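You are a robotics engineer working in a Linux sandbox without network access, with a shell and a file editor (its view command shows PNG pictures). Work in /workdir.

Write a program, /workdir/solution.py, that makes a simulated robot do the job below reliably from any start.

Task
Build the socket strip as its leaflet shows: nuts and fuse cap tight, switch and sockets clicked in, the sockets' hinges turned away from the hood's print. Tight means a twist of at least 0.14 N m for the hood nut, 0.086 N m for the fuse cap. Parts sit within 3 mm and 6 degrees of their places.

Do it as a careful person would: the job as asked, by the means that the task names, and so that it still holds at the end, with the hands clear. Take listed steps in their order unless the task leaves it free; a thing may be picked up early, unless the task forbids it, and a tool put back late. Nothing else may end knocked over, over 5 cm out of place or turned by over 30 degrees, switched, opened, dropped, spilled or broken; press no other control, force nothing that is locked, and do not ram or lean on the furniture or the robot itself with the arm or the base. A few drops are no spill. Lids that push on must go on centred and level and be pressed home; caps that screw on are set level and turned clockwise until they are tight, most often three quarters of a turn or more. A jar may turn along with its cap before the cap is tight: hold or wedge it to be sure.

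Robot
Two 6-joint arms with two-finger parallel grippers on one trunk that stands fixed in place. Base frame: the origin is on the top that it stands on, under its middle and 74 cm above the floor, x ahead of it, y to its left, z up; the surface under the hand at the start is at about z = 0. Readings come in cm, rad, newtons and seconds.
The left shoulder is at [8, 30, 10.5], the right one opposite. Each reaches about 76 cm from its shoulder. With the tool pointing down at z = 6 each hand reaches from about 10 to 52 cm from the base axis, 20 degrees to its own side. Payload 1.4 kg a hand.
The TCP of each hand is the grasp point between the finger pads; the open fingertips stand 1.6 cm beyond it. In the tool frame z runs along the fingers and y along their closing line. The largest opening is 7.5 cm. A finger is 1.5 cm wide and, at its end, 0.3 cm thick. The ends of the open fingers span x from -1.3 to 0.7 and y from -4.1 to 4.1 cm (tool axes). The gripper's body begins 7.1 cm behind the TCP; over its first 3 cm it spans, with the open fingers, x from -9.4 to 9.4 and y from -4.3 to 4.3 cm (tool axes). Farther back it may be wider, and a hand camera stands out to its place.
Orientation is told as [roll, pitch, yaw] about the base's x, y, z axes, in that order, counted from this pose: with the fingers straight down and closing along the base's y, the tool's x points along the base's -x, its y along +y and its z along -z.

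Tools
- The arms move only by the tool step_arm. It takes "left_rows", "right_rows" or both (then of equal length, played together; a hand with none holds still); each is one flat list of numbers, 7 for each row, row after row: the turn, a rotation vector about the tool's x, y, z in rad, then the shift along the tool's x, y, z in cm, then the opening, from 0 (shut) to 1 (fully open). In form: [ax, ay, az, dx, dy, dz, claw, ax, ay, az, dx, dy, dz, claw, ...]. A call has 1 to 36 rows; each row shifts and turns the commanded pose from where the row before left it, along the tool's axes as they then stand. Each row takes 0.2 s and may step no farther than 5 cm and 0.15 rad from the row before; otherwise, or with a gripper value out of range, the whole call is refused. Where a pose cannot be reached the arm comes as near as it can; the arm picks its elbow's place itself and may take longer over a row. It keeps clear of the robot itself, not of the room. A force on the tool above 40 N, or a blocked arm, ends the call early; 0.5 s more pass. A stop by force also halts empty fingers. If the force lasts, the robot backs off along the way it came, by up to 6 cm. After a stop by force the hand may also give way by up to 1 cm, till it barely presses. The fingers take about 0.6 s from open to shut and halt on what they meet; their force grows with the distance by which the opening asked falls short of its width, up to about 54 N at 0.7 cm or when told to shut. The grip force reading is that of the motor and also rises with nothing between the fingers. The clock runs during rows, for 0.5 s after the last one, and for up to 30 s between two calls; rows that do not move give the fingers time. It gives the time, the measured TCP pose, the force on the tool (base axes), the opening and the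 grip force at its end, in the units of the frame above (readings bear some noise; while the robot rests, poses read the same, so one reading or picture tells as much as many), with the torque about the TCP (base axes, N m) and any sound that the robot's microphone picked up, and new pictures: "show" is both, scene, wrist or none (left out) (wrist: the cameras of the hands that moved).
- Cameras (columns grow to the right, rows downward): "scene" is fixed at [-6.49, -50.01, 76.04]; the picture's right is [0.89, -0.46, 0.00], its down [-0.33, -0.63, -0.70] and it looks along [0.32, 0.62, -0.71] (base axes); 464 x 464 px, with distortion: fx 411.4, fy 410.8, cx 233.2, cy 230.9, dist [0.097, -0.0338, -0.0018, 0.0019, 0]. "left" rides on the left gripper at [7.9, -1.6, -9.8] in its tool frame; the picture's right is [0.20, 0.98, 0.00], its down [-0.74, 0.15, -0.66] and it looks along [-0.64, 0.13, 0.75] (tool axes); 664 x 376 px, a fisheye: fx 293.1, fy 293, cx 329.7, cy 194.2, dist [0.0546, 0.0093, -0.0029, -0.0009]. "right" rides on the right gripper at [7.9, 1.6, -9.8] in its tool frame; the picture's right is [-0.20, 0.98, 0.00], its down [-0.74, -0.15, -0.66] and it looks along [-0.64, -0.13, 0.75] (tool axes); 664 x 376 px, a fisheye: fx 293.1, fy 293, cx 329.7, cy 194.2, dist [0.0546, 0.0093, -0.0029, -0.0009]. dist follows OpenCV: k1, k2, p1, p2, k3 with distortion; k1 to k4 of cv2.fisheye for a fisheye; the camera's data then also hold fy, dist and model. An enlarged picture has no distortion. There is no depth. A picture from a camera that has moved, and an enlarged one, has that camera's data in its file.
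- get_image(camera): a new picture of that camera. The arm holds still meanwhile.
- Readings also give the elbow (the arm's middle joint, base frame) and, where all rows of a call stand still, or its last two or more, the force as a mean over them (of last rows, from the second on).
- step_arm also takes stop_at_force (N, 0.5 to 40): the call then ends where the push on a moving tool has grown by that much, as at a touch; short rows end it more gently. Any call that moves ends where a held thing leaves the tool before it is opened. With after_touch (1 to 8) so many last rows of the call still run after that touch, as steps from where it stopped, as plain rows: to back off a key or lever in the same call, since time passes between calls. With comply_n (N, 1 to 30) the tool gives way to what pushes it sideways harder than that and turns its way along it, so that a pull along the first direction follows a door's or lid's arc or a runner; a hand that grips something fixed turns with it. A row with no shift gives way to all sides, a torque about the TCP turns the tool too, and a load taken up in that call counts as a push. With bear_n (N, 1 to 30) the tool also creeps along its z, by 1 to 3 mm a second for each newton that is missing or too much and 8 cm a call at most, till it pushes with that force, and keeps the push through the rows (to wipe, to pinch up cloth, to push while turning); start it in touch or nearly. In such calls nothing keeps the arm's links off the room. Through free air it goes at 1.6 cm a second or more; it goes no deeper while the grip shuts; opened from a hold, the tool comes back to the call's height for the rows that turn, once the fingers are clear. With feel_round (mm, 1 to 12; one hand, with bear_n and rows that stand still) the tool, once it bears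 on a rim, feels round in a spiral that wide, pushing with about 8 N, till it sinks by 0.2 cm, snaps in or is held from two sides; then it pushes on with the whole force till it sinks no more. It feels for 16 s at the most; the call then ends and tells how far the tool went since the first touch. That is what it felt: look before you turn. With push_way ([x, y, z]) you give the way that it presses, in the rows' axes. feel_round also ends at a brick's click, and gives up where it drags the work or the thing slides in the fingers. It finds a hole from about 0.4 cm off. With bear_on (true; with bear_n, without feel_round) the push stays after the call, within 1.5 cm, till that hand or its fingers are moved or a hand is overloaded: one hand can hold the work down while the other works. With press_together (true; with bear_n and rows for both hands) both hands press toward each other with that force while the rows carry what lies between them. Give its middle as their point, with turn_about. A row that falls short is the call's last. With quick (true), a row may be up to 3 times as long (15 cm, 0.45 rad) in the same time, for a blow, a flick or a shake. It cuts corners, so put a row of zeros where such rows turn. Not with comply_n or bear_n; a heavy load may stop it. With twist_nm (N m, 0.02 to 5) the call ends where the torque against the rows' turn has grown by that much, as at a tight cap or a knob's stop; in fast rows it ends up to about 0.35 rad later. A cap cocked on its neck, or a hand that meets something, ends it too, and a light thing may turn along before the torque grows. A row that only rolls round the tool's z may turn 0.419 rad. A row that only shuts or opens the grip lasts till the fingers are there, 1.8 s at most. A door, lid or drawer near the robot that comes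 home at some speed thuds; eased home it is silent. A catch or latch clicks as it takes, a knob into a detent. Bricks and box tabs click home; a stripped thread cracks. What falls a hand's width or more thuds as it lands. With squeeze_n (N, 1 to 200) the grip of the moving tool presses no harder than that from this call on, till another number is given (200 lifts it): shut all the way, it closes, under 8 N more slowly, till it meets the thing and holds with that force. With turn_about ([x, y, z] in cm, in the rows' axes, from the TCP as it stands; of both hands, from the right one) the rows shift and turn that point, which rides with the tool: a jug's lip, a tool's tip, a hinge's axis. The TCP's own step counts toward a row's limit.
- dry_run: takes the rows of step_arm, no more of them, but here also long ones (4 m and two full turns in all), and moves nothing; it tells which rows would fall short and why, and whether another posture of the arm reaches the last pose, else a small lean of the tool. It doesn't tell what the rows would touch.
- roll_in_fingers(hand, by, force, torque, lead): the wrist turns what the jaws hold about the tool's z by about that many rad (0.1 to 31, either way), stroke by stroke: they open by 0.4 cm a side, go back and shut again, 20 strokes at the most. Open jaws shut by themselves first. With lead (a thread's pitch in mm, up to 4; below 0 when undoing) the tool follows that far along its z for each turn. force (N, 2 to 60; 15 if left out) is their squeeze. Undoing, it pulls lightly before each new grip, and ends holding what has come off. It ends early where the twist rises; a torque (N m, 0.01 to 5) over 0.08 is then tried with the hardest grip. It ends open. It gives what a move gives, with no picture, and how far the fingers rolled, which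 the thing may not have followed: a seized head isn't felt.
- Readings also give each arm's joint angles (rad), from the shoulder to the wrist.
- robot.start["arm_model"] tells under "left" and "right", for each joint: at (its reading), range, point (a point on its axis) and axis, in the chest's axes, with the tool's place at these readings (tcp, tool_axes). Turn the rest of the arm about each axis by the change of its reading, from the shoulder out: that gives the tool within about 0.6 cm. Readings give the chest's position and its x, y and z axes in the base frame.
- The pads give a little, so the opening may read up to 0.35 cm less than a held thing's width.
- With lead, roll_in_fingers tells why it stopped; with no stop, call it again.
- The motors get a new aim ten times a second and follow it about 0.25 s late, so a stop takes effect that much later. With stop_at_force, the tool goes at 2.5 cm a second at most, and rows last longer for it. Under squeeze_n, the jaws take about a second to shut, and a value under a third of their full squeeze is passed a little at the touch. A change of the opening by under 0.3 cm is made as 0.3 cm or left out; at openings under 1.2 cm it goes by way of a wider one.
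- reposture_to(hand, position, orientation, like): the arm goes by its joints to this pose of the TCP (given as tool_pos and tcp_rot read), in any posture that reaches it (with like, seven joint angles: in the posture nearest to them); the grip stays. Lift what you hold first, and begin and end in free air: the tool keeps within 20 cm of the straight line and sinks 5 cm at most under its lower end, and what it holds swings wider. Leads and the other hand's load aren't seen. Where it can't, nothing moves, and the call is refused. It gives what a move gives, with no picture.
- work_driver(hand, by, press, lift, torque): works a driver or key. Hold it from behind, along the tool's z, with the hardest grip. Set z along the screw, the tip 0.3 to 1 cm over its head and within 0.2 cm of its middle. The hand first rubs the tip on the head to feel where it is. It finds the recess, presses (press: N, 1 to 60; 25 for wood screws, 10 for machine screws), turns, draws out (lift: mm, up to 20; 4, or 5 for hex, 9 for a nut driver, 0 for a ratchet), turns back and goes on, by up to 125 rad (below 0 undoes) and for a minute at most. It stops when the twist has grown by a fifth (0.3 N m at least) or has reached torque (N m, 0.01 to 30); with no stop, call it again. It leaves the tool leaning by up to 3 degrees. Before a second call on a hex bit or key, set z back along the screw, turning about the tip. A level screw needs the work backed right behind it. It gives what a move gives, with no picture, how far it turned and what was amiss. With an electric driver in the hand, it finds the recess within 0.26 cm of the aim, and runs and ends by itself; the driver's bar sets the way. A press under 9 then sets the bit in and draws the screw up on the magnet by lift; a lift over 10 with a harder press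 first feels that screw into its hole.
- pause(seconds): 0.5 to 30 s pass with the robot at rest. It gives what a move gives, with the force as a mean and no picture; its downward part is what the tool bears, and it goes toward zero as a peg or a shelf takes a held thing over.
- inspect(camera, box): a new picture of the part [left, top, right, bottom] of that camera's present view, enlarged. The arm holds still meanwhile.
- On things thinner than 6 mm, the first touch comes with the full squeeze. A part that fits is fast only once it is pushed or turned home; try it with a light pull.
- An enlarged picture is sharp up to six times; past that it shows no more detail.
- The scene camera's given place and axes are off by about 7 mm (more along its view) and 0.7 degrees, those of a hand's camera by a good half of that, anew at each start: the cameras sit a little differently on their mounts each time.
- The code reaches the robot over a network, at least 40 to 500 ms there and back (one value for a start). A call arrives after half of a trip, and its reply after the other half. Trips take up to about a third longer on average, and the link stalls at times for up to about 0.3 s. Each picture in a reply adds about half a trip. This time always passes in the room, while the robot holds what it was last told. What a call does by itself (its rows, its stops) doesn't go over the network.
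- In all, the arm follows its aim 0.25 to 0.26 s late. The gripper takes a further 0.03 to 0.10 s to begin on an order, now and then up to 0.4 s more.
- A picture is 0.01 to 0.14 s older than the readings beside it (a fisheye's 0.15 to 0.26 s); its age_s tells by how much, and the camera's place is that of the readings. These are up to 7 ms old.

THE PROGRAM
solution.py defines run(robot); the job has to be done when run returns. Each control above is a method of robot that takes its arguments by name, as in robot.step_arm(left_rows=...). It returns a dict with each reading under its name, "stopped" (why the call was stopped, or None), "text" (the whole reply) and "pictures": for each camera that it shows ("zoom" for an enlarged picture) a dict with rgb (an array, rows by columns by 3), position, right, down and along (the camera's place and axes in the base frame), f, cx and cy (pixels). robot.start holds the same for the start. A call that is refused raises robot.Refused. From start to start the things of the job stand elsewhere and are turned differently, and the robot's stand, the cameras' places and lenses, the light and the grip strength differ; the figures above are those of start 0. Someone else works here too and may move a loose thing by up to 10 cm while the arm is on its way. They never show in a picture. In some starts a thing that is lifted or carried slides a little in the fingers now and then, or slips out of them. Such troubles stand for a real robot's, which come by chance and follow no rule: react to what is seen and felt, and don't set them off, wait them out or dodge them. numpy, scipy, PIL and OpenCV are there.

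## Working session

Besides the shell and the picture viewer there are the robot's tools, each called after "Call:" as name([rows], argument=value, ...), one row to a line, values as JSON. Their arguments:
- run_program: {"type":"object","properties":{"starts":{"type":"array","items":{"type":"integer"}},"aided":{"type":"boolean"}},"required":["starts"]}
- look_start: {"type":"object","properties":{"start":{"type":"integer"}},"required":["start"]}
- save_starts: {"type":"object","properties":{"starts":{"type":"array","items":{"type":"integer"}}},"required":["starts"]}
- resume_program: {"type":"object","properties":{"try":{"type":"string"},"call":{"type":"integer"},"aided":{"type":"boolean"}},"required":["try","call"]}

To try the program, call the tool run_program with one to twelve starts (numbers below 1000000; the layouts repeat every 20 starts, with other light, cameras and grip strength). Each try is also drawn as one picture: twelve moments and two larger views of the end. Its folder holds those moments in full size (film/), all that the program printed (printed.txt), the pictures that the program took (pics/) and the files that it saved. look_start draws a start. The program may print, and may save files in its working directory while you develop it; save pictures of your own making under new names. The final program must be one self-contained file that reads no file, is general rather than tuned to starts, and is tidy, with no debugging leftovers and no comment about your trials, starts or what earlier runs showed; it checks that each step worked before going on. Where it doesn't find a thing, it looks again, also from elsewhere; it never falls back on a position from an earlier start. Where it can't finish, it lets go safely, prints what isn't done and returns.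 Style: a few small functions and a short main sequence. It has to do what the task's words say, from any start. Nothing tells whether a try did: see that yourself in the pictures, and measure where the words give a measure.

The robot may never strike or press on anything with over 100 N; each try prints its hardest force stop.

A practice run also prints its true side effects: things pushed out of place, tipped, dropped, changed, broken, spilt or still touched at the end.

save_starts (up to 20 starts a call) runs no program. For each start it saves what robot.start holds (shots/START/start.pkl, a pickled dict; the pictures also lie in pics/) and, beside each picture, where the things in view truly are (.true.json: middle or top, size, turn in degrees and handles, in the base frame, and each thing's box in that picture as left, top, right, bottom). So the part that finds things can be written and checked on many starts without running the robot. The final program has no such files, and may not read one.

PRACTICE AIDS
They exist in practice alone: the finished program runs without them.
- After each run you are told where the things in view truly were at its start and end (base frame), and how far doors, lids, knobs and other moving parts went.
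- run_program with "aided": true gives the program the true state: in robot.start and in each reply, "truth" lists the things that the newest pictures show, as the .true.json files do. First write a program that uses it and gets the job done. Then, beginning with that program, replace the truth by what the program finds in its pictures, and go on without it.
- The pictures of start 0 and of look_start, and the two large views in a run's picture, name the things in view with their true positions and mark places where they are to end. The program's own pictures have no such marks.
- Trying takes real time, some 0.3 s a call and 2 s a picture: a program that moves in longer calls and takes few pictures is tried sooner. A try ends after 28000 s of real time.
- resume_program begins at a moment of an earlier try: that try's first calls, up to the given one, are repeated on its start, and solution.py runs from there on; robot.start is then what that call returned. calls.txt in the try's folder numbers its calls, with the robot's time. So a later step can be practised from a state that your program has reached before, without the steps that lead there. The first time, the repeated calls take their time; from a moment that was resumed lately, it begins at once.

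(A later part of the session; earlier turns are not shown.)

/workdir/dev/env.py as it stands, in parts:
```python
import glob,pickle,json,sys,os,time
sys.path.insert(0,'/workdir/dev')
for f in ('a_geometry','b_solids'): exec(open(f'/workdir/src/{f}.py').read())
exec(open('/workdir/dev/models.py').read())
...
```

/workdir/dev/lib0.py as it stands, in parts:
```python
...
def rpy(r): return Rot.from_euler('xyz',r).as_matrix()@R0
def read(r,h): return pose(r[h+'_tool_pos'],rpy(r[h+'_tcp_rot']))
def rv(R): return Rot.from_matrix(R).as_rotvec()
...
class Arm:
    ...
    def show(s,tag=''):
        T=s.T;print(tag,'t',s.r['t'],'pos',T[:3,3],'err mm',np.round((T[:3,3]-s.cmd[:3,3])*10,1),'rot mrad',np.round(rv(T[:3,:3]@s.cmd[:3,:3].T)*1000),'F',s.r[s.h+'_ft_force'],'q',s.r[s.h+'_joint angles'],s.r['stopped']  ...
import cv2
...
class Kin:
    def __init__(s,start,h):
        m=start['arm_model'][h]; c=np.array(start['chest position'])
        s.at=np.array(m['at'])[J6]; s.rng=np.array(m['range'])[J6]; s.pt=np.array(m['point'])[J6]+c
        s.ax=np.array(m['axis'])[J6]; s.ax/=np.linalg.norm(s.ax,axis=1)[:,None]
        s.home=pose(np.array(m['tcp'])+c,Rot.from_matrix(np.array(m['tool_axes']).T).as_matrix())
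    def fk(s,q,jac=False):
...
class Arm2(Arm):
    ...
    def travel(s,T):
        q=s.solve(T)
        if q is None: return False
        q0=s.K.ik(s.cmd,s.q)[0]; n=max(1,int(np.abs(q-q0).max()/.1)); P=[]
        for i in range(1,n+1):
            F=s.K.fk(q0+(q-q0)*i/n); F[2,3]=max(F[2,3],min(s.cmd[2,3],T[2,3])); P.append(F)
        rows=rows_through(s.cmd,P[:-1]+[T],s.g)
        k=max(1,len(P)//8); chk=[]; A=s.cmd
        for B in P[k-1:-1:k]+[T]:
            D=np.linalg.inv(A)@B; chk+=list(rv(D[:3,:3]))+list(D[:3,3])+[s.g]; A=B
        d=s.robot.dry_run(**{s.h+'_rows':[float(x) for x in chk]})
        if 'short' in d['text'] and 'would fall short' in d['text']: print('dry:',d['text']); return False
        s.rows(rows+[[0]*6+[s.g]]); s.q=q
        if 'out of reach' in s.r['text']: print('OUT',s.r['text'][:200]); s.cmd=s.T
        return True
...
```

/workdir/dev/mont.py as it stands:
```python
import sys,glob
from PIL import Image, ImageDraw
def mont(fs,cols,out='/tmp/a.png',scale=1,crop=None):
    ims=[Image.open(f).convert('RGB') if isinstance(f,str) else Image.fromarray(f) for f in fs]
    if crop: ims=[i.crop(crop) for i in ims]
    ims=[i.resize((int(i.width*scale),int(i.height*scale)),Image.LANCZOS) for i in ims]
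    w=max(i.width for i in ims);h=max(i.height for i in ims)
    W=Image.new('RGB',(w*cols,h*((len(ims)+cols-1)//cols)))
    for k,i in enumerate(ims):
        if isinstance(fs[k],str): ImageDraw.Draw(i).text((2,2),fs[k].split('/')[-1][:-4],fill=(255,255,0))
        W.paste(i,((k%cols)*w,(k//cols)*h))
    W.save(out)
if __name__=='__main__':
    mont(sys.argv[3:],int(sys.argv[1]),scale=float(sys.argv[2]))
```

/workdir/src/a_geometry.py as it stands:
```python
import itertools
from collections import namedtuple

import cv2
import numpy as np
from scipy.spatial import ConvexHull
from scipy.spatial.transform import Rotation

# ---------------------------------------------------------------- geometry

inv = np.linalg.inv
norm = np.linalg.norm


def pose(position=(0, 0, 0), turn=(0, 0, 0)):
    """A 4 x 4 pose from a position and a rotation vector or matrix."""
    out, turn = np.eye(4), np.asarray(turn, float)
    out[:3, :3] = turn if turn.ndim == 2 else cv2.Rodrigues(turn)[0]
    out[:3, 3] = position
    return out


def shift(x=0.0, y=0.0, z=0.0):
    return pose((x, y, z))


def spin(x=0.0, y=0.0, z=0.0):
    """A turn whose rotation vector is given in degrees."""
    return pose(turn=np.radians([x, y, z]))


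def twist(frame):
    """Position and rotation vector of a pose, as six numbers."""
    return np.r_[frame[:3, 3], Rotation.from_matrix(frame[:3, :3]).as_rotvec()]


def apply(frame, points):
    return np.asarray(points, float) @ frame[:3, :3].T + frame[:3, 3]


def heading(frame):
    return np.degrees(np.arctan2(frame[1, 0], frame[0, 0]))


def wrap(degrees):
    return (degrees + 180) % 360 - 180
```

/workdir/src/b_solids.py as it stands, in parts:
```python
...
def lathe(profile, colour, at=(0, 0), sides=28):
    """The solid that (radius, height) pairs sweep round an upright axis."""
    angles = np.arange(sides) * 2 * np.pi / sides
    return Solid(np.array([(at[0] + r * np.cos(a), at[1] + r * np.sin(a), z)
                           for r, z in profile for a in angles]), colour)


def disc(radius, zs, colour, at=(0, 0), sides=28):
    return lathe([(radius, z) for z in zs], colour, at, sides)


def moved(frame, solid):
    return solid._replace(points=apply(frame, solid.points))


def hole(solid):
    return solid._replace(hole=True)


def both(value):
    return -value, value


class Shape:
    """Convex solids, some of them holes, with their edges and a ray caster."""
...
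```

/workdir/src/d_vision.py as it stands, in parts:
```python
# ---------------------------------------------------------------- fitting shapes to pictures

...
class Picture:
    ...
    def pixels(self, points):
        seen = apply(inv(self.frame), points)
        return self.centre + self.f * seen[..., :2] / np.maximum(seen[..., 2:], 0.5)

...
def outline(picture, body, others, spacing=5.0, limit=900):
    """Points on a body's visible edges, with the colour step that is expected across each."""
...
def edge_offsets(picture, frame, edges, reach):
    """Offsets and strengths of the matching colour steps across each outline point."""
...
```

View /tmp/a.png

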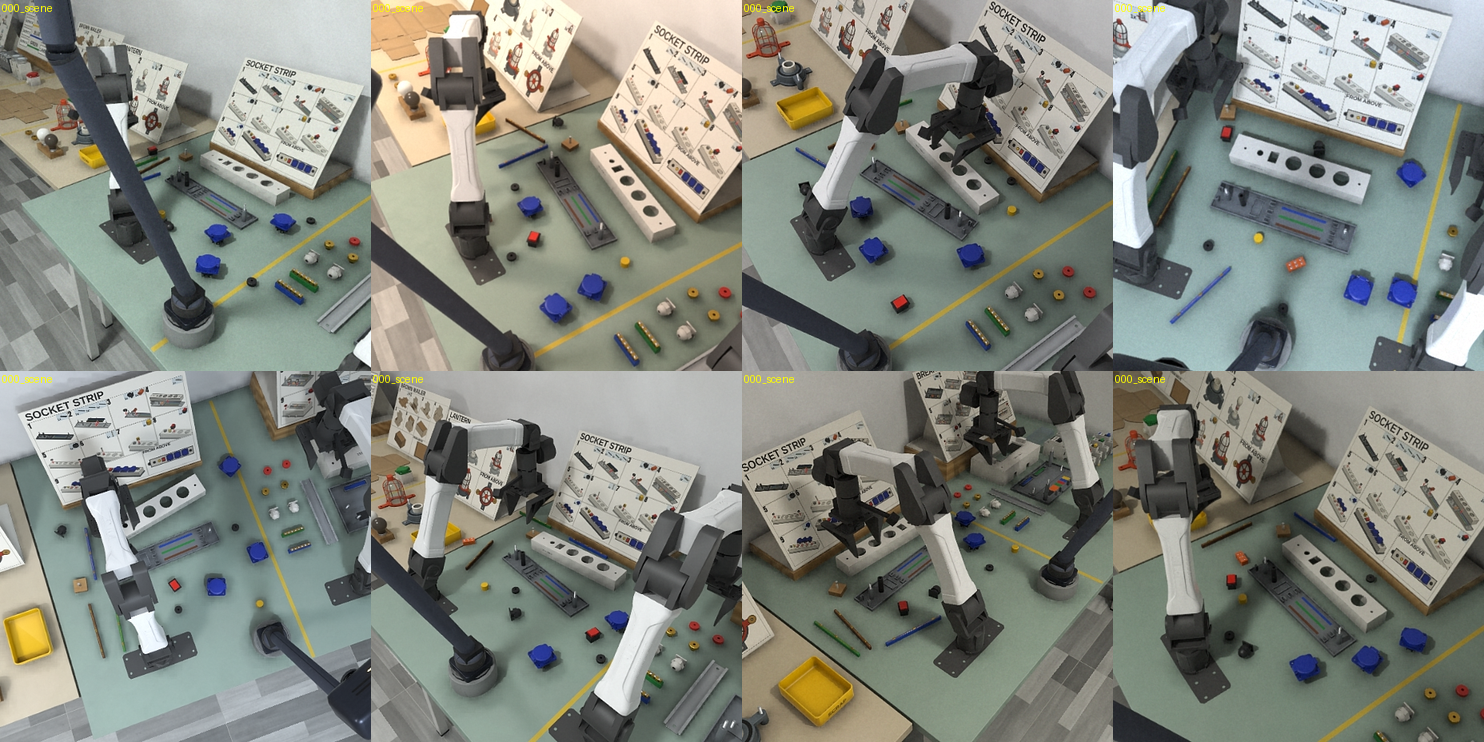

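```bash
cd /workdir && cat > src/c_shapes.py <<'E'
# ---------------------------------------------------------------- the shapes of the kit (cm)
# The strip's x runs from the gland's end to the sockets' end; the hood's print is on its -y side.

MAT, GREY, FLOOR = (122, 138, 120), (116, 116, 118), (94, 94, 96)
BLACK, WHITE, STEEL, DARK = (42, 42, 42), (215, 210, 200), (290, 290, 285), (52, 51, 48)
BROWN, GREEN, BLUE, NAVY = (120, 65, 40), (40, 135, 55), (40, 70, 165), (42, 52, 145)
BRASS, ORANGE, RED, YELLOW = (190, 145, 50), (230, 100, 35), (205, 42, 35), (220, 172, 30)
WOOD, GLASS, NICKEL, SHADE = (180, 130, 80), (235, 222, 205), (190, 186, 180), (10, 10, 10)

STUDS, TUBE, SWITCH_X, SOCKET_XS = (-13.0, 14.0), -9.4, -6.2, (-1.4, 4.2, 9.8)
LANES = {"brown": (-2, BROWN), "green": (0, GREEN), "blue": (2, BLUE)}


def base_shape():
    solids = [box((-16.1, 16.05), both(3.25), (0.05, 0.3), FLOOR), box((15.85, 16.15), both(3.35), (0, 0.9), GREY),
              disc(0.7, (0.3, 5.03), BLACK, (TUBE, 0)), disc(0.36, (5.02, 5.032), SHADE, (TUBE, 0), 20)]
    for side in (-1, 1):
        solids += [box(xs, np.multiply(side, ys), zs, GREY) for xs, ys, zs in [
            (both(16.15), (3.05, 3.35), (0, 0.9)), ((-16.15, -15.85), (1.4, 3.35), (0, 0.9)),
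            ((-15.38, -14.62), (1.35, 1.55), (0.3, 2.1)), ((-15.38, -15.19), (1, 1.55), (0.3, 2.1)),
            ((-14.81, -14.62), (1, 1.55), (0.3, 2.1)), ((-7.32, -5.08), (1.95, 2.12), (0.3, 0.8))]]
        solids.append(box((SWITCH_X + 0.95 * side, SWITCH_X + 1.12 * side), both(2.12), (0.3, 0.8), GREY))
    for x in STUDS:
        solids += [disc(0.6, (0.3, 3.78), GREY, (x, 0), 20),
                   lathe([(0.25, 3.78), (0.25, 5.65), (0.12, 5.8)], STEEL, (x, 0), 14)]
    for y, colour in LANES.values():
        solids.append(box((-1, 9.4), (y - 0.3, y + 0.3), (0.29, 0.303), colour))
        for end, wall, mouth in ((-3.81, -3.64, -2.4), (12.21, 12.04, 10.8)):
            solids.append(box((end, wall), (y - 0.52, y + 0.52), (0.3, 0.88), GREY))
            solids += [box((end, mouth), (y + 0.35 * side, y + 0.52 * side), (0.3, 0.88), GREY) for side in (-1, 1)]
    return Shape(solids)


def hood_shape():
    plate = (3.6, 3.8)
    holes = [disc(0.315, plate, NICKEL, (x, 0), 16) for x in STUDS]
    holes += [disc(1.84, plate, NICKEL, (x, 0), 40) for x in SOCKET_XS]
    holes += [disc(0.75, plate, NICKEL, (TUBE, 0), 24), box((-15.8, -15.5), both(0.99), (0, 2.2), NICKEL),
              box((SWITCH_X - 1.04, SWITCH_X + 1.04), both(1.435), plate, NICKEL)]
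    return Shape([box(both(15.5), both(2.7), (0.1, 3.602), (60, 62, 58)),
                  box(both(15.8), both(3), (0, 3.8), WHITE), *map(hole, holes)])


def bar_shape(colour):
    clips = [box((x - 0.38, x + 0.38), both(0.18), (1.1, 1.38), BRASS) for x in (-5.6, 0, 5.6)]
    return Shape([box(both(7.8), both(0.295), (0, 1.1), colour), box(both(7.4), both(0.05), (1.1, 1.25), BRASS), *clips])


def block_shape():
    screws = [lathe([(0.257, 1.47), (0.18, 1.49)], WHITE, (x, y), 12) for x in both(0.4) for y in (-1.21, 0, 1.21)]
    return Shape([box(both(0.893), both(1.895), (0, 1.47), ORANGE), *screws])


def gland_shape():
    turned = [disc(0.89, (0.13, 0.85), BLACK), moved(spin(z=30), disc(1.385, (0.85, 1.75), BLACK, sides=6)),
              lathe([(1.134, 1.75), (1.02, 2.37), (0.63, 2.75)], BLACK)]
    return Shape([box(both(0.13), both(1.29), (0, 2.4), BLACK),
                  *(moved(shift(z=1.2) @ spin(y=-90), solid) for solid in turned)])


def nut_shape():
    return Shape([lathe([(0.99, 0), (1.07, 0.17), (1.07, 1), (0.99, 1.15)], BLACK),
                  disc(0.28, (1.14, 1.152), SHADE, sides=16)])


def cap_shape():
    return Shape([lathe([(0.9, 0), (0.97, 0.1), (0.97, 1.5), (0.9, 1.6)], YELLOW)])


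def fuse_shape():
    return Shape([disc(0.29, (0.65, 2.55), GLASS, sides=16),
                  disc(0.3, (2.55, 3.2), NICKEL, sides=16), disc(0.3, (0, 0.65), NICKEL, sides=16)])


def holder_shape():
    return Shape([box(both(1.78), both(1.78), (0, 1.38), WOOD)])


def switch_shape():
    rocker = [Solid(np.array([(x, y, z) for x in both(0.895) for y, z in ((0, 2), (end, 2), (0, 2.42), (end, top))]), RED)
              for end, top in ((-1.2, 2.43), (1.2, 2.66))]
    return Shape([box(both(0.975), both(1.39), (0, 1.78), BLACK), box(both(1.25), both(1.65), (1.78, 2), BLACK), *rocker])


def socket_shape():
    """The lid's hinge is on the +y side."""
    corners = [disc(0.49, (2.2, 2.52), NAVY, (x, y), 12).points for x in both(2.01) for y in both(2.01)]
    return Shape([Solid(np.vstack(corners), NAVY), disc(1.79, (0.9, 2.2), BLACK),
                  lathe([(2.175, 2.52), (2.175, 3.47), (1.85, 3.6)], NAVY, sides=36),
                  box(both(0.79), (2.03, 2.63), (3.14, 3.5), NAVY), box(both(0.81), (-2.68, -1.9), (3.15, 3.3), NAVY),
                  *(box((0.89 * side, 1.11 * side), (2, 2.62), (2.52, 3.44), NAVY) for side in (-1, 1)),
                  *(hole(disc(0.2, (2.2, 2.52), NAVY, (x, y), 10)) for x in both(1.9) for y in both(1.9))])


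FINGERTIP = 1.6
FINGER = [(FINGERTIP, 0.5, -0.45, 0, 0.33), (-0.825, 0.44, -2.68, 0.055, 0.76), (-5, 0.65, -6.65, 0.39, 2.24)]


@functools.lru_cache(None)
def finger_shape(width):
    """Both fingers in the tool's frame; FINGER lists cuts as z, front x, back x, inner y and outer y."""
    return Shape([Solid(np.array([(x, side * (width / 2 + y), z) for z, front, back, inner, outer in cuts
                                  for x, y in ((front, inner), (front, outer), (back, inner), (back, inner + 0.25))]), DARK)
                  for side in (-1, 1) for cuts in (FINGER[:2], FINGER[1:])])
E
sed -i 's/^import itertools/import functools\nimport itertools/' src/a_geometry.py
cat > src/e_arm.py <<'E'
# ---------------------------------------------------------------- arms

JOINTS = [0, 1, 3, 4, 5, 6]
DOWN = spin(y=180)
WIDEST = 7.5
DRAG = np.array([0.0045, 0.012, 0.0085, 0.006, 0.005, 0.005])  # rad by which friction keeps each joint behind


class Failure(Exception):
    """A step did not work."""


def pointing(position, yaw=0.0, tilt=0.0):
    """A tool pose with the fingers down, facing yaw, and tilted forward by tilt."""
    return shift(*position) @ spin(z=yaw) @ spin(y=-tilt) @ DOWN


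class Chain:
    """The kinematics of one arm."""

    def __init__(self, start, hand):
        model, chest = start["arm_model"][hand], np.array(start["chest position"])
        self.zero, self.points, self.axes = (np.array(model[key])[JOINTS] for key in ("at", "point", "axis"))
        self.points = self.points + chest
        self.axes /= norm(self.axes, axis=1, keepdims=True)
        self.low, self.high = np.array(model["range"])[JOINTS].T
        self.home = pose(model["tcp"] + chest, Rotation.from_matrix(np.transpose(model["tool_axes"])).as_matrix())
        self.foot = self.points[0] * [1, 1, 0]

    def motion(self, angles):
        """The tool's pose and how each joint shifts and turns it."""
        turn, offset, axes, points = np.eye(3), np.zeros(3), np.zeros((6, 3)), np.zeros((6, 3))
        for i, angle in enumerate(angles - self.zero):
            axes[i], points[i] = turn @ self.axes[i], turn @ self.points[i] + offset
            turn = turn @ cv2.Rodrigues(self.axes[i] * angle)[0]
            offset = points[i] - turn @ self.points[i]
        frame = pose(offset, turn) @ self.home
        return frame, np.vstack([np.cross(axes, frame[:3, 3] - points).T, axes.T])

    def tool(self, angles):
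        return self.motion(angles)[0]

    def solve(self, frame, seed=None, margin=0.0, lever=20.0):
        """Angles as near to the frame as the joints' limits allow, and the miss in cm (a radian counts as lever)."""
        if seed is None:
            x, y, _ = apply(frame, [-4.4, 0, -14]) - self.foot
            bearing = np.degrees(np.arctan2(y, x))
            roll = wrap(heading(frame @ DOWN) - bearing)
            seed = [-np.radians(bearing), 0.3, 1.5, 1.2, 1.57, np.radians(np.clip(roll, -110, 110))]
        angles, low, high = np.array(seed, float), self.low + margin, self.high - margin
        scale = np.repeat([1, lever], 3)
        for _ in range(25):
            now, rates = self.motion(angles)
            miss = scale * np.r_[frame[:3, 3] - now[:3, 3], cv2.Rodrigues(frame[:3, :3] @ now[:3, :3].T)[0].ravel()]
            rates = scale[:, None] * rates
            pull = rates.T @ miss
            rates[:, ((angles >= high) & (pull > 0)) | ((angles <= low) & (pull < 0))] = 0
            step = np.linalg.solve(rates.T @ rates + 0.05 * np.eye(6), rates.T @ miss)
            angles = np.clip(angles + step * min(1, 0.6 / (np.abs(step).max() + 1e-9)), low, high)
            if np.abs(step).max() < 2e-5:
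                break
        return angles, norm(miss)


class Arm:
    """One arm with its camera. Its true angles are those that it reads plus offsets, which are found by looking."""

    def __init__(self, robot, hand):
        self.robot, self.hand, self.chain = robot, hand, Chain(robot.start, hand)
        self.lens = robot.start["pictures"][hand]
        self.offsets, self.opening, self.load = np.zeros(6), WIDEST, None
        self.note(robot.start)
        self.aim = self.read.copy()
        axes = Rotation.from_matrix(np.transpose([self.lens[key] for key in ("right", "down", "along")]))
        self.mount = inv(self.chain.tool(self.read)) @ pose(self.lens["position"], axes.as_matrix())

    def note(self, reply):
        self.reply = reply
        turn = Rotation.from_euler("xyz", self.reading("tcp_rot")).as_matrix()
        frame = pose(self.reading("tool_pos"), turn) @ DOWN
        self.read = self.chain.solve(frame, np.array(self.reading("joint angles"))[JOINTS], margin=-0.1)[0]

    def reading(self, name):
        return self.reply[f"{self.hand}_{name}"]

    @property
    def angles(self):
        return self.read + self.offsets

    @property
    def tool(self):
        return self.chain.tool(self.angles)

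    @property
    def width(self):
        return self.reading("gripper_width")

    def solve(self, frame, seed=None, **options):
        """The readings at which the tool is truly at the frame, or as near as it gets, and the miss."""
        angles, miss = self.chain.solve(frame, None if seed is None else seed + self.offsets, **options)
        return angles - self.offsets, miss

    def reaches(self, frame, margin=0.06):
        return self.solve(frame, margin=margin)[1] < 0.02

    def rows(self, route, pace=1.0):
        """Rows that take the aim through a list of joint angles, and the aim after each."""
        rows, aims, here = [], [self.aim], self.chain.tool(self.aim)
        for goal in route:
            begin, goal = aims[-1], np.clip(goal, self.chain.low + 0.003, self.chain.high - 0.003)
            for count in itertools.count(max(1, int(np.abs(goal - begin).max() / 0.2))):
                stops = np.linspace(begin, goal, count + 1)[1:]
                frames = [here, *map(self.chain.tool, stops)]
                steps = [twist(inv(a) @ b) for a, b in zip(frames, frames[1:])]
                if max(max(norm(step[:3]) / 4.8, norm(step[3:]) / 0.148) for step in steps) < pace:
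                    break
            rows += [[*step[3:], *step[:3], self.opening / WIDEST] for step in steps]
            aims, here = aims + list(stops), frames[-1]
        return np.array(rows), aims[1:]

    def allows(self, route):
        """Whether the robot can follow the route without meeting itself."""
        frames = [self.chain.tool(angles) for angles in [self.aim, *self.rows(route, pace=3)[1]]]
        steps = [twist(inv(a) @ b) for a, b in zip(frames, frames[1:])]
        rows = [float(value) for step in steps for value in (*step[3:], *step[:3], self.opening / WIDEST)]
        return "fall short" not in self.robot.dry_run(**{self.hand + "_rows": rows})["text"]

    def play(self, route, pace=1.0, **options):
        """Follow the route; returns whether it ran to its end."""
        rows, aims = self.rows(route, pace)
        for first in range(0, len(rows), 36):
            self.note(self.robot.step_arm(**{self.hand + "_rows": rows[first:first + 36].ravel().tolist()}, **options))
            self.aim = aims[first:first + 36][-1]
            if self.reply["stopped"] or "out of reach" in self.reply["text"]:
                self.aim = self.read.copy()
                return False
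        return True

    def picture(self, point, radius):
        """An enlarged picture of what lies within the radius round a point."""
        seen = apply(inv(self.tool @ self.mount), point)
        lens = self.lens
        matrix = np.array([[lens["f"], 0, lens["cx"]], [0, lens["fy"], lens["cy"]], [0, 0, 1]])
        middle = cv2.fisheye.projectPoints(seen[None, None], np.zeros(3), np.zeros(3), matrix, np.array(lens["dist"]))[0]
        half = np.clip(lens["f"] * np.arctan(radius / norm(seen)), 56, 230) * np.array([1, 0.5])
        middle = np.clip(middle.ravel(), half, lens["rgb"].shape[1::-1] - half)
        reply = self.robot.inspect(camera=self.hand, box=np.r_[middle - half, middle + half].astype(int).tolist())
        self.note(reply)
        return HandPicture(self, reply["pictures"]["zoom"])


class HandPicture(Picture):
    """A picture from a hand's camera, whose place follows the arm's calibration."""

    def __init__(self, arm, data):
        super().__init__(data, None)
        self.arm, self.read, self.width = arm, arm.read, round(arm.width, 1)
        self.update()

    def update(self):
        self.tool = self.arm.chain.tool(self.read + self.arm.offsets)
        self.frame = self.tool @ self.arm.mount
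        self.fingers = Body(finger_shape(self.width), self.tool, blind=True)
E
cat > dev/prod.py <<'E'
# loads the production modules into the caller's globals:  exec(open('/workdir/dev/prod.py').read())
import glob,pickle,json,sys,os,time
sys.path.insert(0,'/workdir/dev')
_src=globals().get('SRC','/workdir/src')
for _f in sorted(glob.glob(_src+'/[a-z]_*.py')): exec(compile(open(_f).read(),_f,'exec'))
from mont import mont
np.set_printoptions(precision=3,suppress=True,linewidth=200)
def draw(pic,body,others=(),im=None,k=1.5,gain=1.):
    if im is None: im=cv2.convertScaleAbs(cv2.resize(pic.rgb,None,fx=k,fy=k,interpolation=cv2.INTER_CUBIC),alpha=gain)
    e=outline(pic,body,others,spacing=4,limit=3000)
    if len(e.points)<2: return im
    o,s=edge_offsets(pic,body.frame,e,3); ok=(s*np.exp(-.5*(o/1.6)**2)).max(1)
    for p,g in zip((pic.pixels(apply(body.frame,e.points))+.5)*k-.5,ok):
        cv2.circle(im,tuple(np.round(p*16).astype(int)),12,(0,255,255) if g>.3 else (255,0,255),-1,cv2.LINE_AA,4)
    return im
def truth(s):
    out=[]
    for c in ('scene','left','right'):
        for t in json.load(open(f'/workdir/shots/{s%20}/pics/000_{c}.true.json'))['things']:
            if not any(o['name']==t['name'] and o['centre']==t['centre'] for o in out): out.append(t)
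    return out
class Recorder:
    """wraps the robot and logs every call"""
    def __init__(s,robot): s.robot=robot; s.start=robot.start; s.Refused=robot.Refused; s.log=[]
    def __getattr__(s,name):
        f=getattr(s.robot,name)
        def call(**k):
            r=f(**k); s.log.append((name,k,dict(r))); return r
        return call
    def save(s,**extra): pickle.dump(dict(start=dict(s.start),log=s.log,**extra),open('log.pkl','wb'))
E
cat > solution.py <<'E'
exec(open('/workdir/dev/prod.py').read())
def run(robot):
    robot=Recorder(robot); L,R=Arm(robot,'left'),Arm(robot,'right')
    def go(a,F):
        q,m=a.solve(F,margin=.06,lever=3)
        if not a.allows([q]): print('no',F[:3,3]); return False
        if not a.play([q,q]): print('stopped',a.reply['text'][:200])
        return True
    def polar(a,az,r,z,rel): return pointing(a.chain.foot+[r*np.cos(np.radians(az)),r*np.sin(np.radians(az)),z],az+rel)
    for a,views in ((R,[(25,36,15,75),(30,22,16,0),(72,22,16,0)]),(L,[(35,38,15,0),(45,22,16,0),(-5,21,16,0),(-10,40,14,90),(-15,40,14,-80),(-60,22,16,0)])):
        for i,v in enumerate(views):
            if go(a,polar(a,*v)):
                if i==0: a.picture(apply(a.tool,[0,0,0]),5.6)
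                a.picture(apply(a.tool,[4.5,0,2]),100)
        if a is R: go(a,polar(a,0,22,16,0))
    robot.save()
E
```

```text
(no output)
```

Call:
run_program(starts=[3])

```text
start 3: the program crashed; ended at 6 s after 3 calls; force stops 0; side effects: fb cover is still touched; picture: runs/011_start3/film.png
truly, at the start (base frame, cm): strip base middle [33.1, 19.3, 2.9], turned -86.0 degrees; brown bus bar middle [18.1, 44.5, 0.7], turned -2.0 degrees; green bus bar middle [17.8, 38.0, 0.7], turned 174.0 degrees; blue bus bar middle [39.7, 39.6, 0.7], turned 174.0 degrees; strip gland middle [48.9, 45.3, 1.2], turned 42.0 degrees; strip hood middle [45.4, 18.4, 1.9], turned -78.0 degrees; cartridge fuse middle [31.7, 45.0, 2.0], turned -99.0 degrees; hood nut middle [16.0, 21.2, 0.6], turned 15.0 degrees; hood nut middle [33.1, -2.4, 0.6], turned 57.0 degrees; snap-in socket middle [18.3, 9.2, 1.8], turned -19.0 degrees; snap-in socket middle [23.8, -5.3, 1.8], turned -88.0 degrees; snap-in socket middle [50.8, -7.2, 1.8], turned -151.0 degrees; rocker switch middle [22.7, 19.9, 1.4], turned -73.0 degrees; fuse cap middle [10.0, -0.8, 0.8], turned -109.0 degrees; rail nut middle [40.3, -20.5, 0.9], turned -90.0 degrees; cover nut middle [46.3, -23.5, 0.7], turned -90.0 degrees
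truly, at the end (base frame, cm): strip base middle [33.1, 19.3, 2.9], turned -86.0 degrees; brown bus bar middle [18.1, 44.5, 0.7], turned -2.0 degrees; green bus bar middle [17.8, 38.0, 0.7], turned 174.0 degrees; blue bus bar middle [39.7, 39.6, 0.7], turned 174.0 degrees; terminal block middle [18.8, 31.9, 0.8], turned -34.0 degrees; strip gland middle [48.9, 45.3, 1.2], turned 42.0 degrees; strip hood middle [45.4, 18.4, 1.9], turned -78.0 degrees; cartridge fuse middle [31.7, 45.0, 2.0], turned -99.0 degrees; hood nut middle [16.0, 21.2, 0.6], turned 15.0 degrees; hood nut middle [33.1, -2.4, 0.6], turned 57.0 degrees; snap-in socket middle [18.3, 9.2, 1.8], turned -19.0 degrees; snap-in socket middle [23.8, -5.3, 1.8], turned -88.0 degrees; snap-in socket middle [50.8, -7.2, 1.8], turned -151.0 degrees; rocker switch middle [22.7, 19.9, 1.4], turned -73.0 degrees; fuse cap middle [10.0, -0.8, 0.8], turned -109.0 degrees; rail nut middle [40.3, -14.5, 0.9], turned -90.0 degrees
Traceback (most recent call last):
  File "solution.py", line 13, in run
    if i==0: a.picture(apply(a.tool,[0,0,0]),5.6)
             ~~~~~~~~~^^^^^^^^^^^^^^^^^^^^^^^^^^^
  File "/workdir/src/e_arm.py", line 148, in picture
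    self.note(reply)
    ~~~~~~~~~^^^^^^^
  File "/workdir/src/e_arm.py", line 79, in note
    turn = Rotation.from_euler("xyz", self.reading("tcp_rot")).as_matrix()
                                      ~~~~~~~~~~~~^^^^^^^^^^^
  File "/workdir/src/e_arm.py", line 84, in reading
    return self.reply[f"{self.hand}_{name}"]
           ~~~~~~~~~~^^^^^^^^^^^^^^^^^^^^^^^
KeyError: 'right_tcp_rot'
```

```bash
cd /workdir && python3 dev/mont.py 4 .58 runs/011_start3/pics/*zoom.png
```

```text
(no output)
```

View /tmp/a.png

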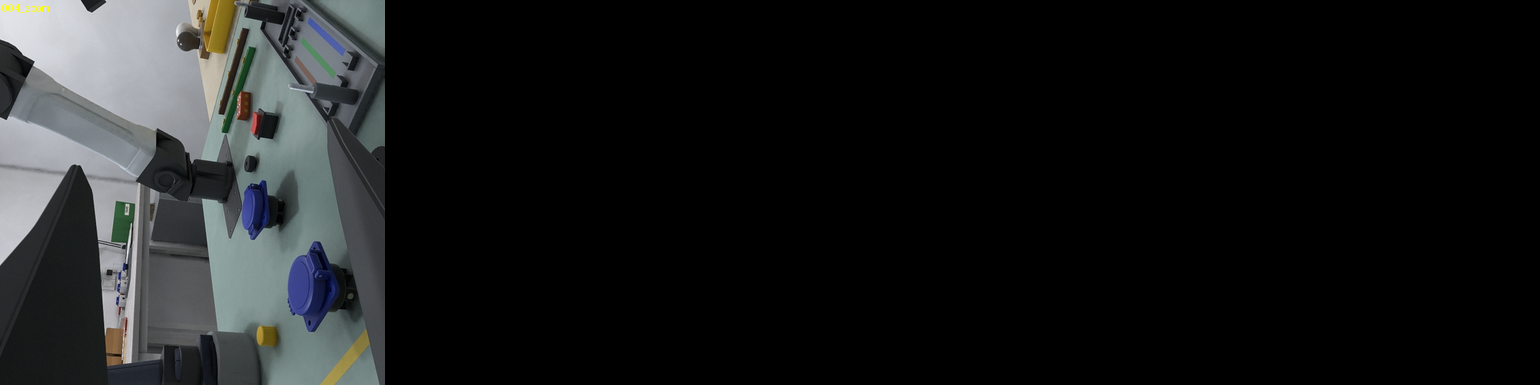

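```bash
cd /workdir && cat runs/011_start3/calls.txt | cut -c1-300; cat > /tmp/t1.py <<'E'
exec(open('/workdir/dev/prod.py').read())
class R: start=pickle.load(open('shots/3/start.pkl','rb'))
a=Arm(R,'right'); print(a.read,R.start['right_joint angles']); print(a.tool); print(a.mount)
def polar(a,az,r,z,rel): return pointing(a.chain.foot+[r*np.cos(np.radians(az)),r*np.sin(np.radians(az)),z],az+rel)
F=polar(a,25,36,15,75); print(F)
for lever in (20,3):
    q,m=a.solve(F,margin=.06,lever=lever); print(q,m,twist(inv(F)@a.chain.tool(q)))
E
python3 /tmp/t1.py
```

```text
1 0.1 s dry_run
2 5.4 s step_arm
3 5.6 s inspect
[0.009 0.443 1.287 1.427 1.566 0.011] [0.009, 0.443, 0.0, 1.286, 1.428, 1.566, 0.01]
[[ -1.      0.002  -0.016  39.67 ]
 [  0.002   1.      0.005 -29.55 ]
 [  0.016   0.005  -1.     12.43 ]
 [  0.      0.      0.      1.   ]]
[[-0.202 -0.74  -0.642  7.83 ]
 [ 0.979 -0.152 -0.132  1.623]
 [ 0.    -0.655  0.755 -9.718]
 [ 0.     0.     0.     1.   ]]
[[  0.174  -0.985  -0.     38.627]
 [ -0.985  -0.174   0.    -14.766]
 [ -0.      0.     -1.     15.   ]
 [  0.      0.      0.      1.   ]]
[-1.743 -0.573  2.994  1.476  0.913  1.999] 34.27774019982371 [11.287 21.298 11.213  0.961 -0.112 -0.485]
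[-0.069  0.439  2.008  1.476  0.095  1.999] 6.540848298931331 [ 0.437  0.302  0.399  1.456 -0.829 -1.378]
```

```bash
cd /workdir && python3 - <<'E'
s=open('src/e_arm.py').read()
old=s[s.index("            rates = scale[:, None] * rates\n"):s.index("            if np.abs(step).max() < 2e-5")]
new='''            rates = scale[:, None] * rates
            step, free = np.zeros(6), np.ones(6, bool)
            for _ in range(2):
                used = rates[:, free]
                rest = miss - rates[:, ~free] @ step[~free]
                step[free] = np.linalg.solve(used.T @ used + 0.05 * np.eye(free.sum()), used.T @ rest)
                step *= min(1, 0.5 / (np.abs(step).max() + 1e-9))
                free = (angles + step > low) & (angles + step < high)
                step = np.clip(angles + step, low, high) - angles
                if free.all():
                    break
            angles += step
'''
s=s.replace(old,new).replace("        self.note(reply)\n        return HandPicture","        return HandPicture")
open('src/e_arm.py','w').write(s)
E
cat >> /tmp/t1.py <<'E'
rng=np.random.default_rng(0); t=time.time(); bad=0;n=0; worst=[]
for i in range(1500):
    az,r,z,rel,tilt=rng.uniform([-80,8,1,-110,-35],[100,55,16,110,35])
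    F=polar(a,az,r,z,rel)@spin(y=-tilt); q,m=a.solve(F,margin=.06); q2,m2=a.solve(F,margin=.06,lever=3); e=twist(inv(F)@a.chain.tool(q2))
    worst.append([m,norm(e[:3]),np.degrees(norm(e[3:])),az,r,z,rel,tilt])
W=np.array(worst); print((time.time()-t)/3000,(W[:,0]<.02).mean()); print(W[np.argsort(-W[:,2])[:8]]); print(W[np.argsort(-W[:,1])[:4]])
bad=0
for i in range(1000):
    q=rng.uniform([-1.5,-.5,.4,-1,1.1,-2],[1.5,1.5,2.8,1.5,2.,2]); F=a.chain.tool(q)
    if F[2,2]<-.75 and 1<F[2,3]<16 and norm(F[:2,3]-[6,-30])>8: n+=1; bad+=a.solve(F)[1]>.02
print(bad,n)
E
python3 /tmp/t1.py | tail -17
```

```text
 [  0.      0.      0.      1.   ]]
[-0.909 -1.476  2.569  1.476  1.1    1.999] 41.39577614118243 [10.561 21.53   1.559  0.287  0.772 -1.684]
[-0.064  0.671  1.707  1.476  0.095  1.999] 9.415222243605582 [ 1.808 -5.982  2.36   1.492 -0.784 -1.43 ]
0.002408893346786499 0.454
[[ 43.636  21.371 179.311  70.65   43.607  11.369  90.854  22.596]
 [ 32.418   6.638 178.827  72.92   17.11   14.549  29.895 -30.139]
 [ 44.213  29.399 177.297  71.53   40.446   9.116  60.775 -15.132]
 [ 23.18    8.68  177.12  -41.245  14.401  12.916 -76.641 -11.203]
 [ 37.91   19.009 176.985 -76.172  40.598   7.17  -16.925  31.999]
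 [ 22.506   5.098 176.97  -40.928  11.531   9.266 -67.8   -30.28 ]
 [ 26.131   6.832 175.96   65.388  15.544  15.307  39.582 -10.35 ]
 [ 53.707   8.142 173.634 -48.382  48.569   9.122 -44.063  -5.412]]
[[  53.063   54.888  107.109   85.546   45.937    7.602   53.589   14.967]
 [  43.722   51.855  106.602   87.518   43.586   14.847   35.817   29.085]
 [  32.629   49.461   97.958   91.093   40.327   10.144  -46.27    33.849]
 [   0.      48.361   86.373   97.233   40.793   14.422 -109.174  -32.117]]
25 80
```

```bash
cd /workdir && cat > /tmp/t2.py <<'E'
exec(open('/workdir/dev/prod.py').read())
class R: start=pickle.load(open('shots/3/start.pkl','rb'))
a=Arm(R,'right'); c=a.chain
print(c.axes,c.points,c.low,c.high)
F=pointing([30,-30,8],40)
m=c.motion
def mm(q):
    r=m(q); print(q,r[0][:3,3],heading(r[0]@DOWN)); return r
c.motion=mm
print(c.solve(F))
E
python3 /tmp/t2.py | head -30
```

```text
[[ 0.     0.     1.   ]
 [-0.009  1.     0.   ]
 [-0.009  1.     0.   ]
 [-0.009  1.     0.   ]
 [-1.    -0.009  0.016]
 [-0.017  0.006 -1.   ]] [[  6.   -29.98   6.4 ]
 [  8.   -29.96  10.49]
 [ 19.33 -29.85  34.34]
 [ 44.47 -29.62  36.38]
 [ 48.29 -29.59  28.92]
 [ 44.29 -29.6   25.45]] [-2.583 -1.536  0.035 -1.536  0.035 -2.059] [3.019 2.059 3.054 1.536 3.107 2.059]
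[-0.102  0.3    1.5    1.2    1.57   0.596] [ 40.876 -31.059  11.692] -40.26614159166171
[-0.066  0.229  1.646  1.171  1.537  0.096] [ 37.099 -31.057  10.281] -9.297802165703542
[ 0.018  0.121  1.842  1.15   1.539 -0.404] [ 32.771 -30.697   8.684] 24.184097154262336
[ 0.095  0.033  1.974  1.136  1.569 -0.604] [ 30.078 -30.168   7.935] 40.02922599319867
[ 0.102  0.029  1.976  1.137  1.571 -0.596] [ 29.999 -30.001   8.   ] 39.9999380058322
[ 0.102  0.029  1.976  1.137  1.571 -0.596] [ 30. -30.   8.] 40.000000190505794
(array([ 0.102,  0.029,  1.976,  1.137,  1.571, -0.596]), np.float64(2.0363741112910656e-07))
```

```bash
cd /workdir && python3 - <<'E'
s=open('src/e_arm.py').read()
s=s.replace('''            roll = wrap(heading(frame @ DOWN) - bearing)
            seed = [-np.radians(bearing), 0.3, 1.5, 1.2, 1.57, np.radians(np.clip(roll, -110, 110))]
''','''            roll = np.clip(wrap(heading(frame @ DOWN) - bearing), -110, 110)
            sense = np.radians(self.axes[0, 2])
            seed = [sense * bearing, 0.3, 1.5, 1.2, 1.57, -sense * roll]
''')
open('src/e_arm.py','w').write(s)
s=open('solution.py').read()
s=s.replace("        if not a.allows","        if m>2: print('miss',m); return False\n        if not a.allows")
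open('solution.py','w').write(s)
E
python3 /tmp/t1.py | tail -17
```

```text
 [  0.      0.      0.      1.   ]]
[ 0.551  0.392  1.261  1.476  1.572 -1.195] 0.32045868277751155 [ 0.025  0.063  0.165  0.013 -0.003 -0.001]
[ 0.551  0.39   1.257  1.476  1.573 -1.195] 0.0576081698443265 [ 0.001  0.002  0.005  0.018 -0.005 -0.001]
0.0013146875699361165 0.6533333333333333
[[   4.264    3.419   65.395   41.099   49.791   11.557   73.684  -12.394]
 [   3.3      3.195   63.119   64.872   49.745    9.778  -71.325   -6.386]
 [   3.18     2.051   59.723  -23.18    51.954   11.442 -105.282    1.98 ]
 [  11.975    4.848   59.504   89.303   48.38    14.091   38.647  -33.694]
 [   2.691    3.561   58.824  -41.48    49.532   12.09   -64.331    7.871]
 [  10.693    4.044   57.989  -65.362   49.136   15.126  -52.39   -34.153]
 [   2.831    2.34    53.37    33.123   50.085    3.55   -77.041  -26.467]
 [  12.603    1.095   53.24    18.27    49.251   10.863   23.601  -32.776]]
[[  7.365   5.998  43.321 -42.578  46.837   3.829   4.081 -22.914]
 [  9.967   5.794  48.591 -35.753  47.972  10.238 -32.221 -28.33 ]
 [  2.09    5.552  18.941  48.092  47.673  11.167 -28.859   5.301]
 [  5.654   5.204  31.101   8.844  46.723   6.278 -20.91  -15.887]]
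0 80
```

Call:
run_program(starts=[3])

```text
start 3: the program ran to its end; ended at 31 s after 31 calls; force stops 0; side effects: none; picture: runs/012_start3/film.png
truly, at the start (base frame, cm): strip base middle [33.1, 19.3, 2.9], turned -86.0 degrees; brown bus bar middle [18.1, 44.5, 0.7], turned -2.0 degrees; green bus bar middle [17.8, 38.0, 0.7], turned 174.0 degrees; blue bus bar middle [39.7, 39.6, 0.7], turned 174.0 degrees; strip gland middle [48.9, 45.3, 1.2], turned 42.0 degrees; strip hood middle [45.4, 18.4, 1.9], turned -78.0 degrees; cartridge fuse middle [31.7, 45.0, 2.0], turned -99.0 degrees; hood nut middle [16.0, 21.2, 0.6], turned 15.0 degrees; hood nut middle [33.1, -2.4, 0.6], turned 57.0 degrees; snap-in socket middle [18.3, 9.2, 1.8], turned -19.0 degrees; snap-in socket middle [23.8, -5.3, 1.8], turned -88.0 degrees; snap-in socket middle [50.8, -7.2, 1.8], turned -151.0 degrees; rocker switch middle [22.7, 19.9, 1.4], turned -73.0 degrees; fuse cap middle [10.0, -0.8, 0.8], turned -109.0 degrees; rail nut middle [40.3, -20.5, 0.9], turned -90.0 degrees; cover nut middle [46.3, -23.5, 0.7], turned -90.0 degrees
truly, at the end (base frame, cm): strip base middle [33.1, 19.3, 2.9], turned -86.0 degrees; brown bus bar middle [18.1, 44.5, 0.7], turned -2.0 degrees; green bus bar middle [17.8, 38.0, 0.7], turned 174.0 degrees; blue bus bar middle [39.7, 39.6, 0.7], turned 174.0 degrees; terminal block middle [18.8, 31.9, 0.8], turned -34.0 degrees; strip gland middle [48.9, 45.3, 1.2], turned 42.0 degrees; strip hood middle [45.4, 18.4, 1.9], turned -78.0 degrees; cartridge fuse middle [31.7, 45.0, 2.0], turned -99.0 degrees; hood nut middle [16.0, 21.2, 0.6], turned 15.0 degrees; hood nut middle [33.1, -2.4, 0.6], turned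 57.0 degrees; snap-in socket middle [18.3, 9.2, 1.8], turned -19.0 degrees; snap-in socket middle [23.8, -5.3, 1.8], turned -88.0 degrees; snap-in socket middle [50.8, -7.2, 1.8], turned -151.0 degrees; rocker switch middle [22.7, 19.9, 1.4], turned -73.0 degrees; fuse cap middle [10.0, -0.8, 0.8], turned -109.0 degrees; socket lid middle [18.3, 9.0, 3.5], turned to -0.0 degrees (shut 0.0, open 115.0)
truly, parts that move: socket lid turns from 0 (shut) to 115 (open) degrees: -0 at the start, -0 to -0 on the way, -0 at the end
```

```bash
cd /workdir && python3 dev/mont.py 4 .58 runs/012_start3/pics/*zoom.png
```

```text
(no output)
```

View /tmp/a.png

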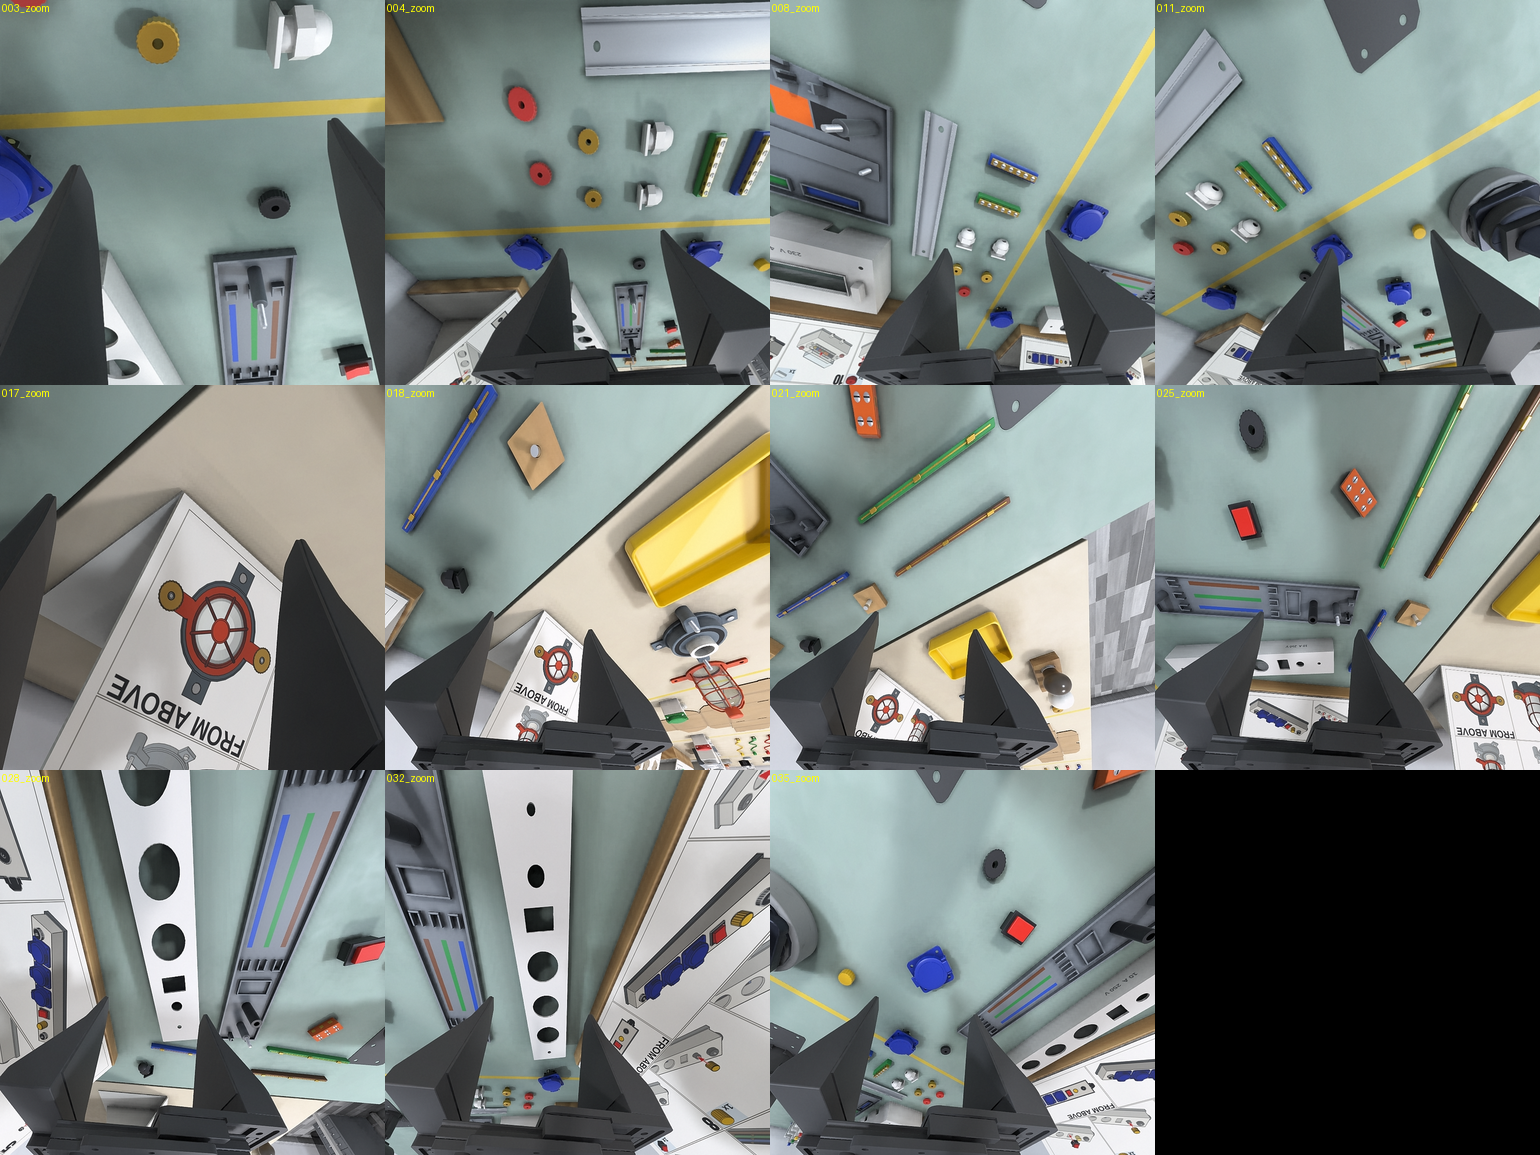

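```bash
cd /workdir
cat > solution.py <<'E'
exec(open('/workdir/dev/prod.py').read())
def run(robot):
    robot=Recorder(robot); L,R=Arm(robot,'left'),Arm(robot,'right')
    by=[t for t in robot.start['truth'] if t['name']=='strip base'][0]['centre'][1]
    def over(a,x,y,rel=0,pic=True):
        d=np.array([x,y,0])-a.chain.foot; r=np.clip(norm(d),20,42); az=np.degrees(np.arctan2(d[1],d[0]))
        F=pointing(a.chain.foot+d/norm(d)*r+[0,0,15],az+rel)
        q,m=a.solve(F,margin=.06,lever=3)
        if m>2 or not a.allows([q]): print('no',x,y,m); return False
        if not a.play([q,q]): print('stopped',a.reply['text'][:200])
        if pic: a.picture(apply(a.tool,[4.5,0,2]),100)
    over(L,25,20,20); L.picture(apply(L.tool,[0,0,0]),5.6)
    for x,y in ((14,25),(30,25),(46,23),(48,5),(14,0),(30,0)): over(L,x,by+y)
    over(L,30,40,pic=False)
    for x,y in ((48,-8),(46,-22),(30,-22),(14,-20),(28,-5)): over(R,x,by+y)
    R.picture(apply(R.tool,[0,0,0]),5.6)
    robot.save()
E
```

```text
(no output)
```

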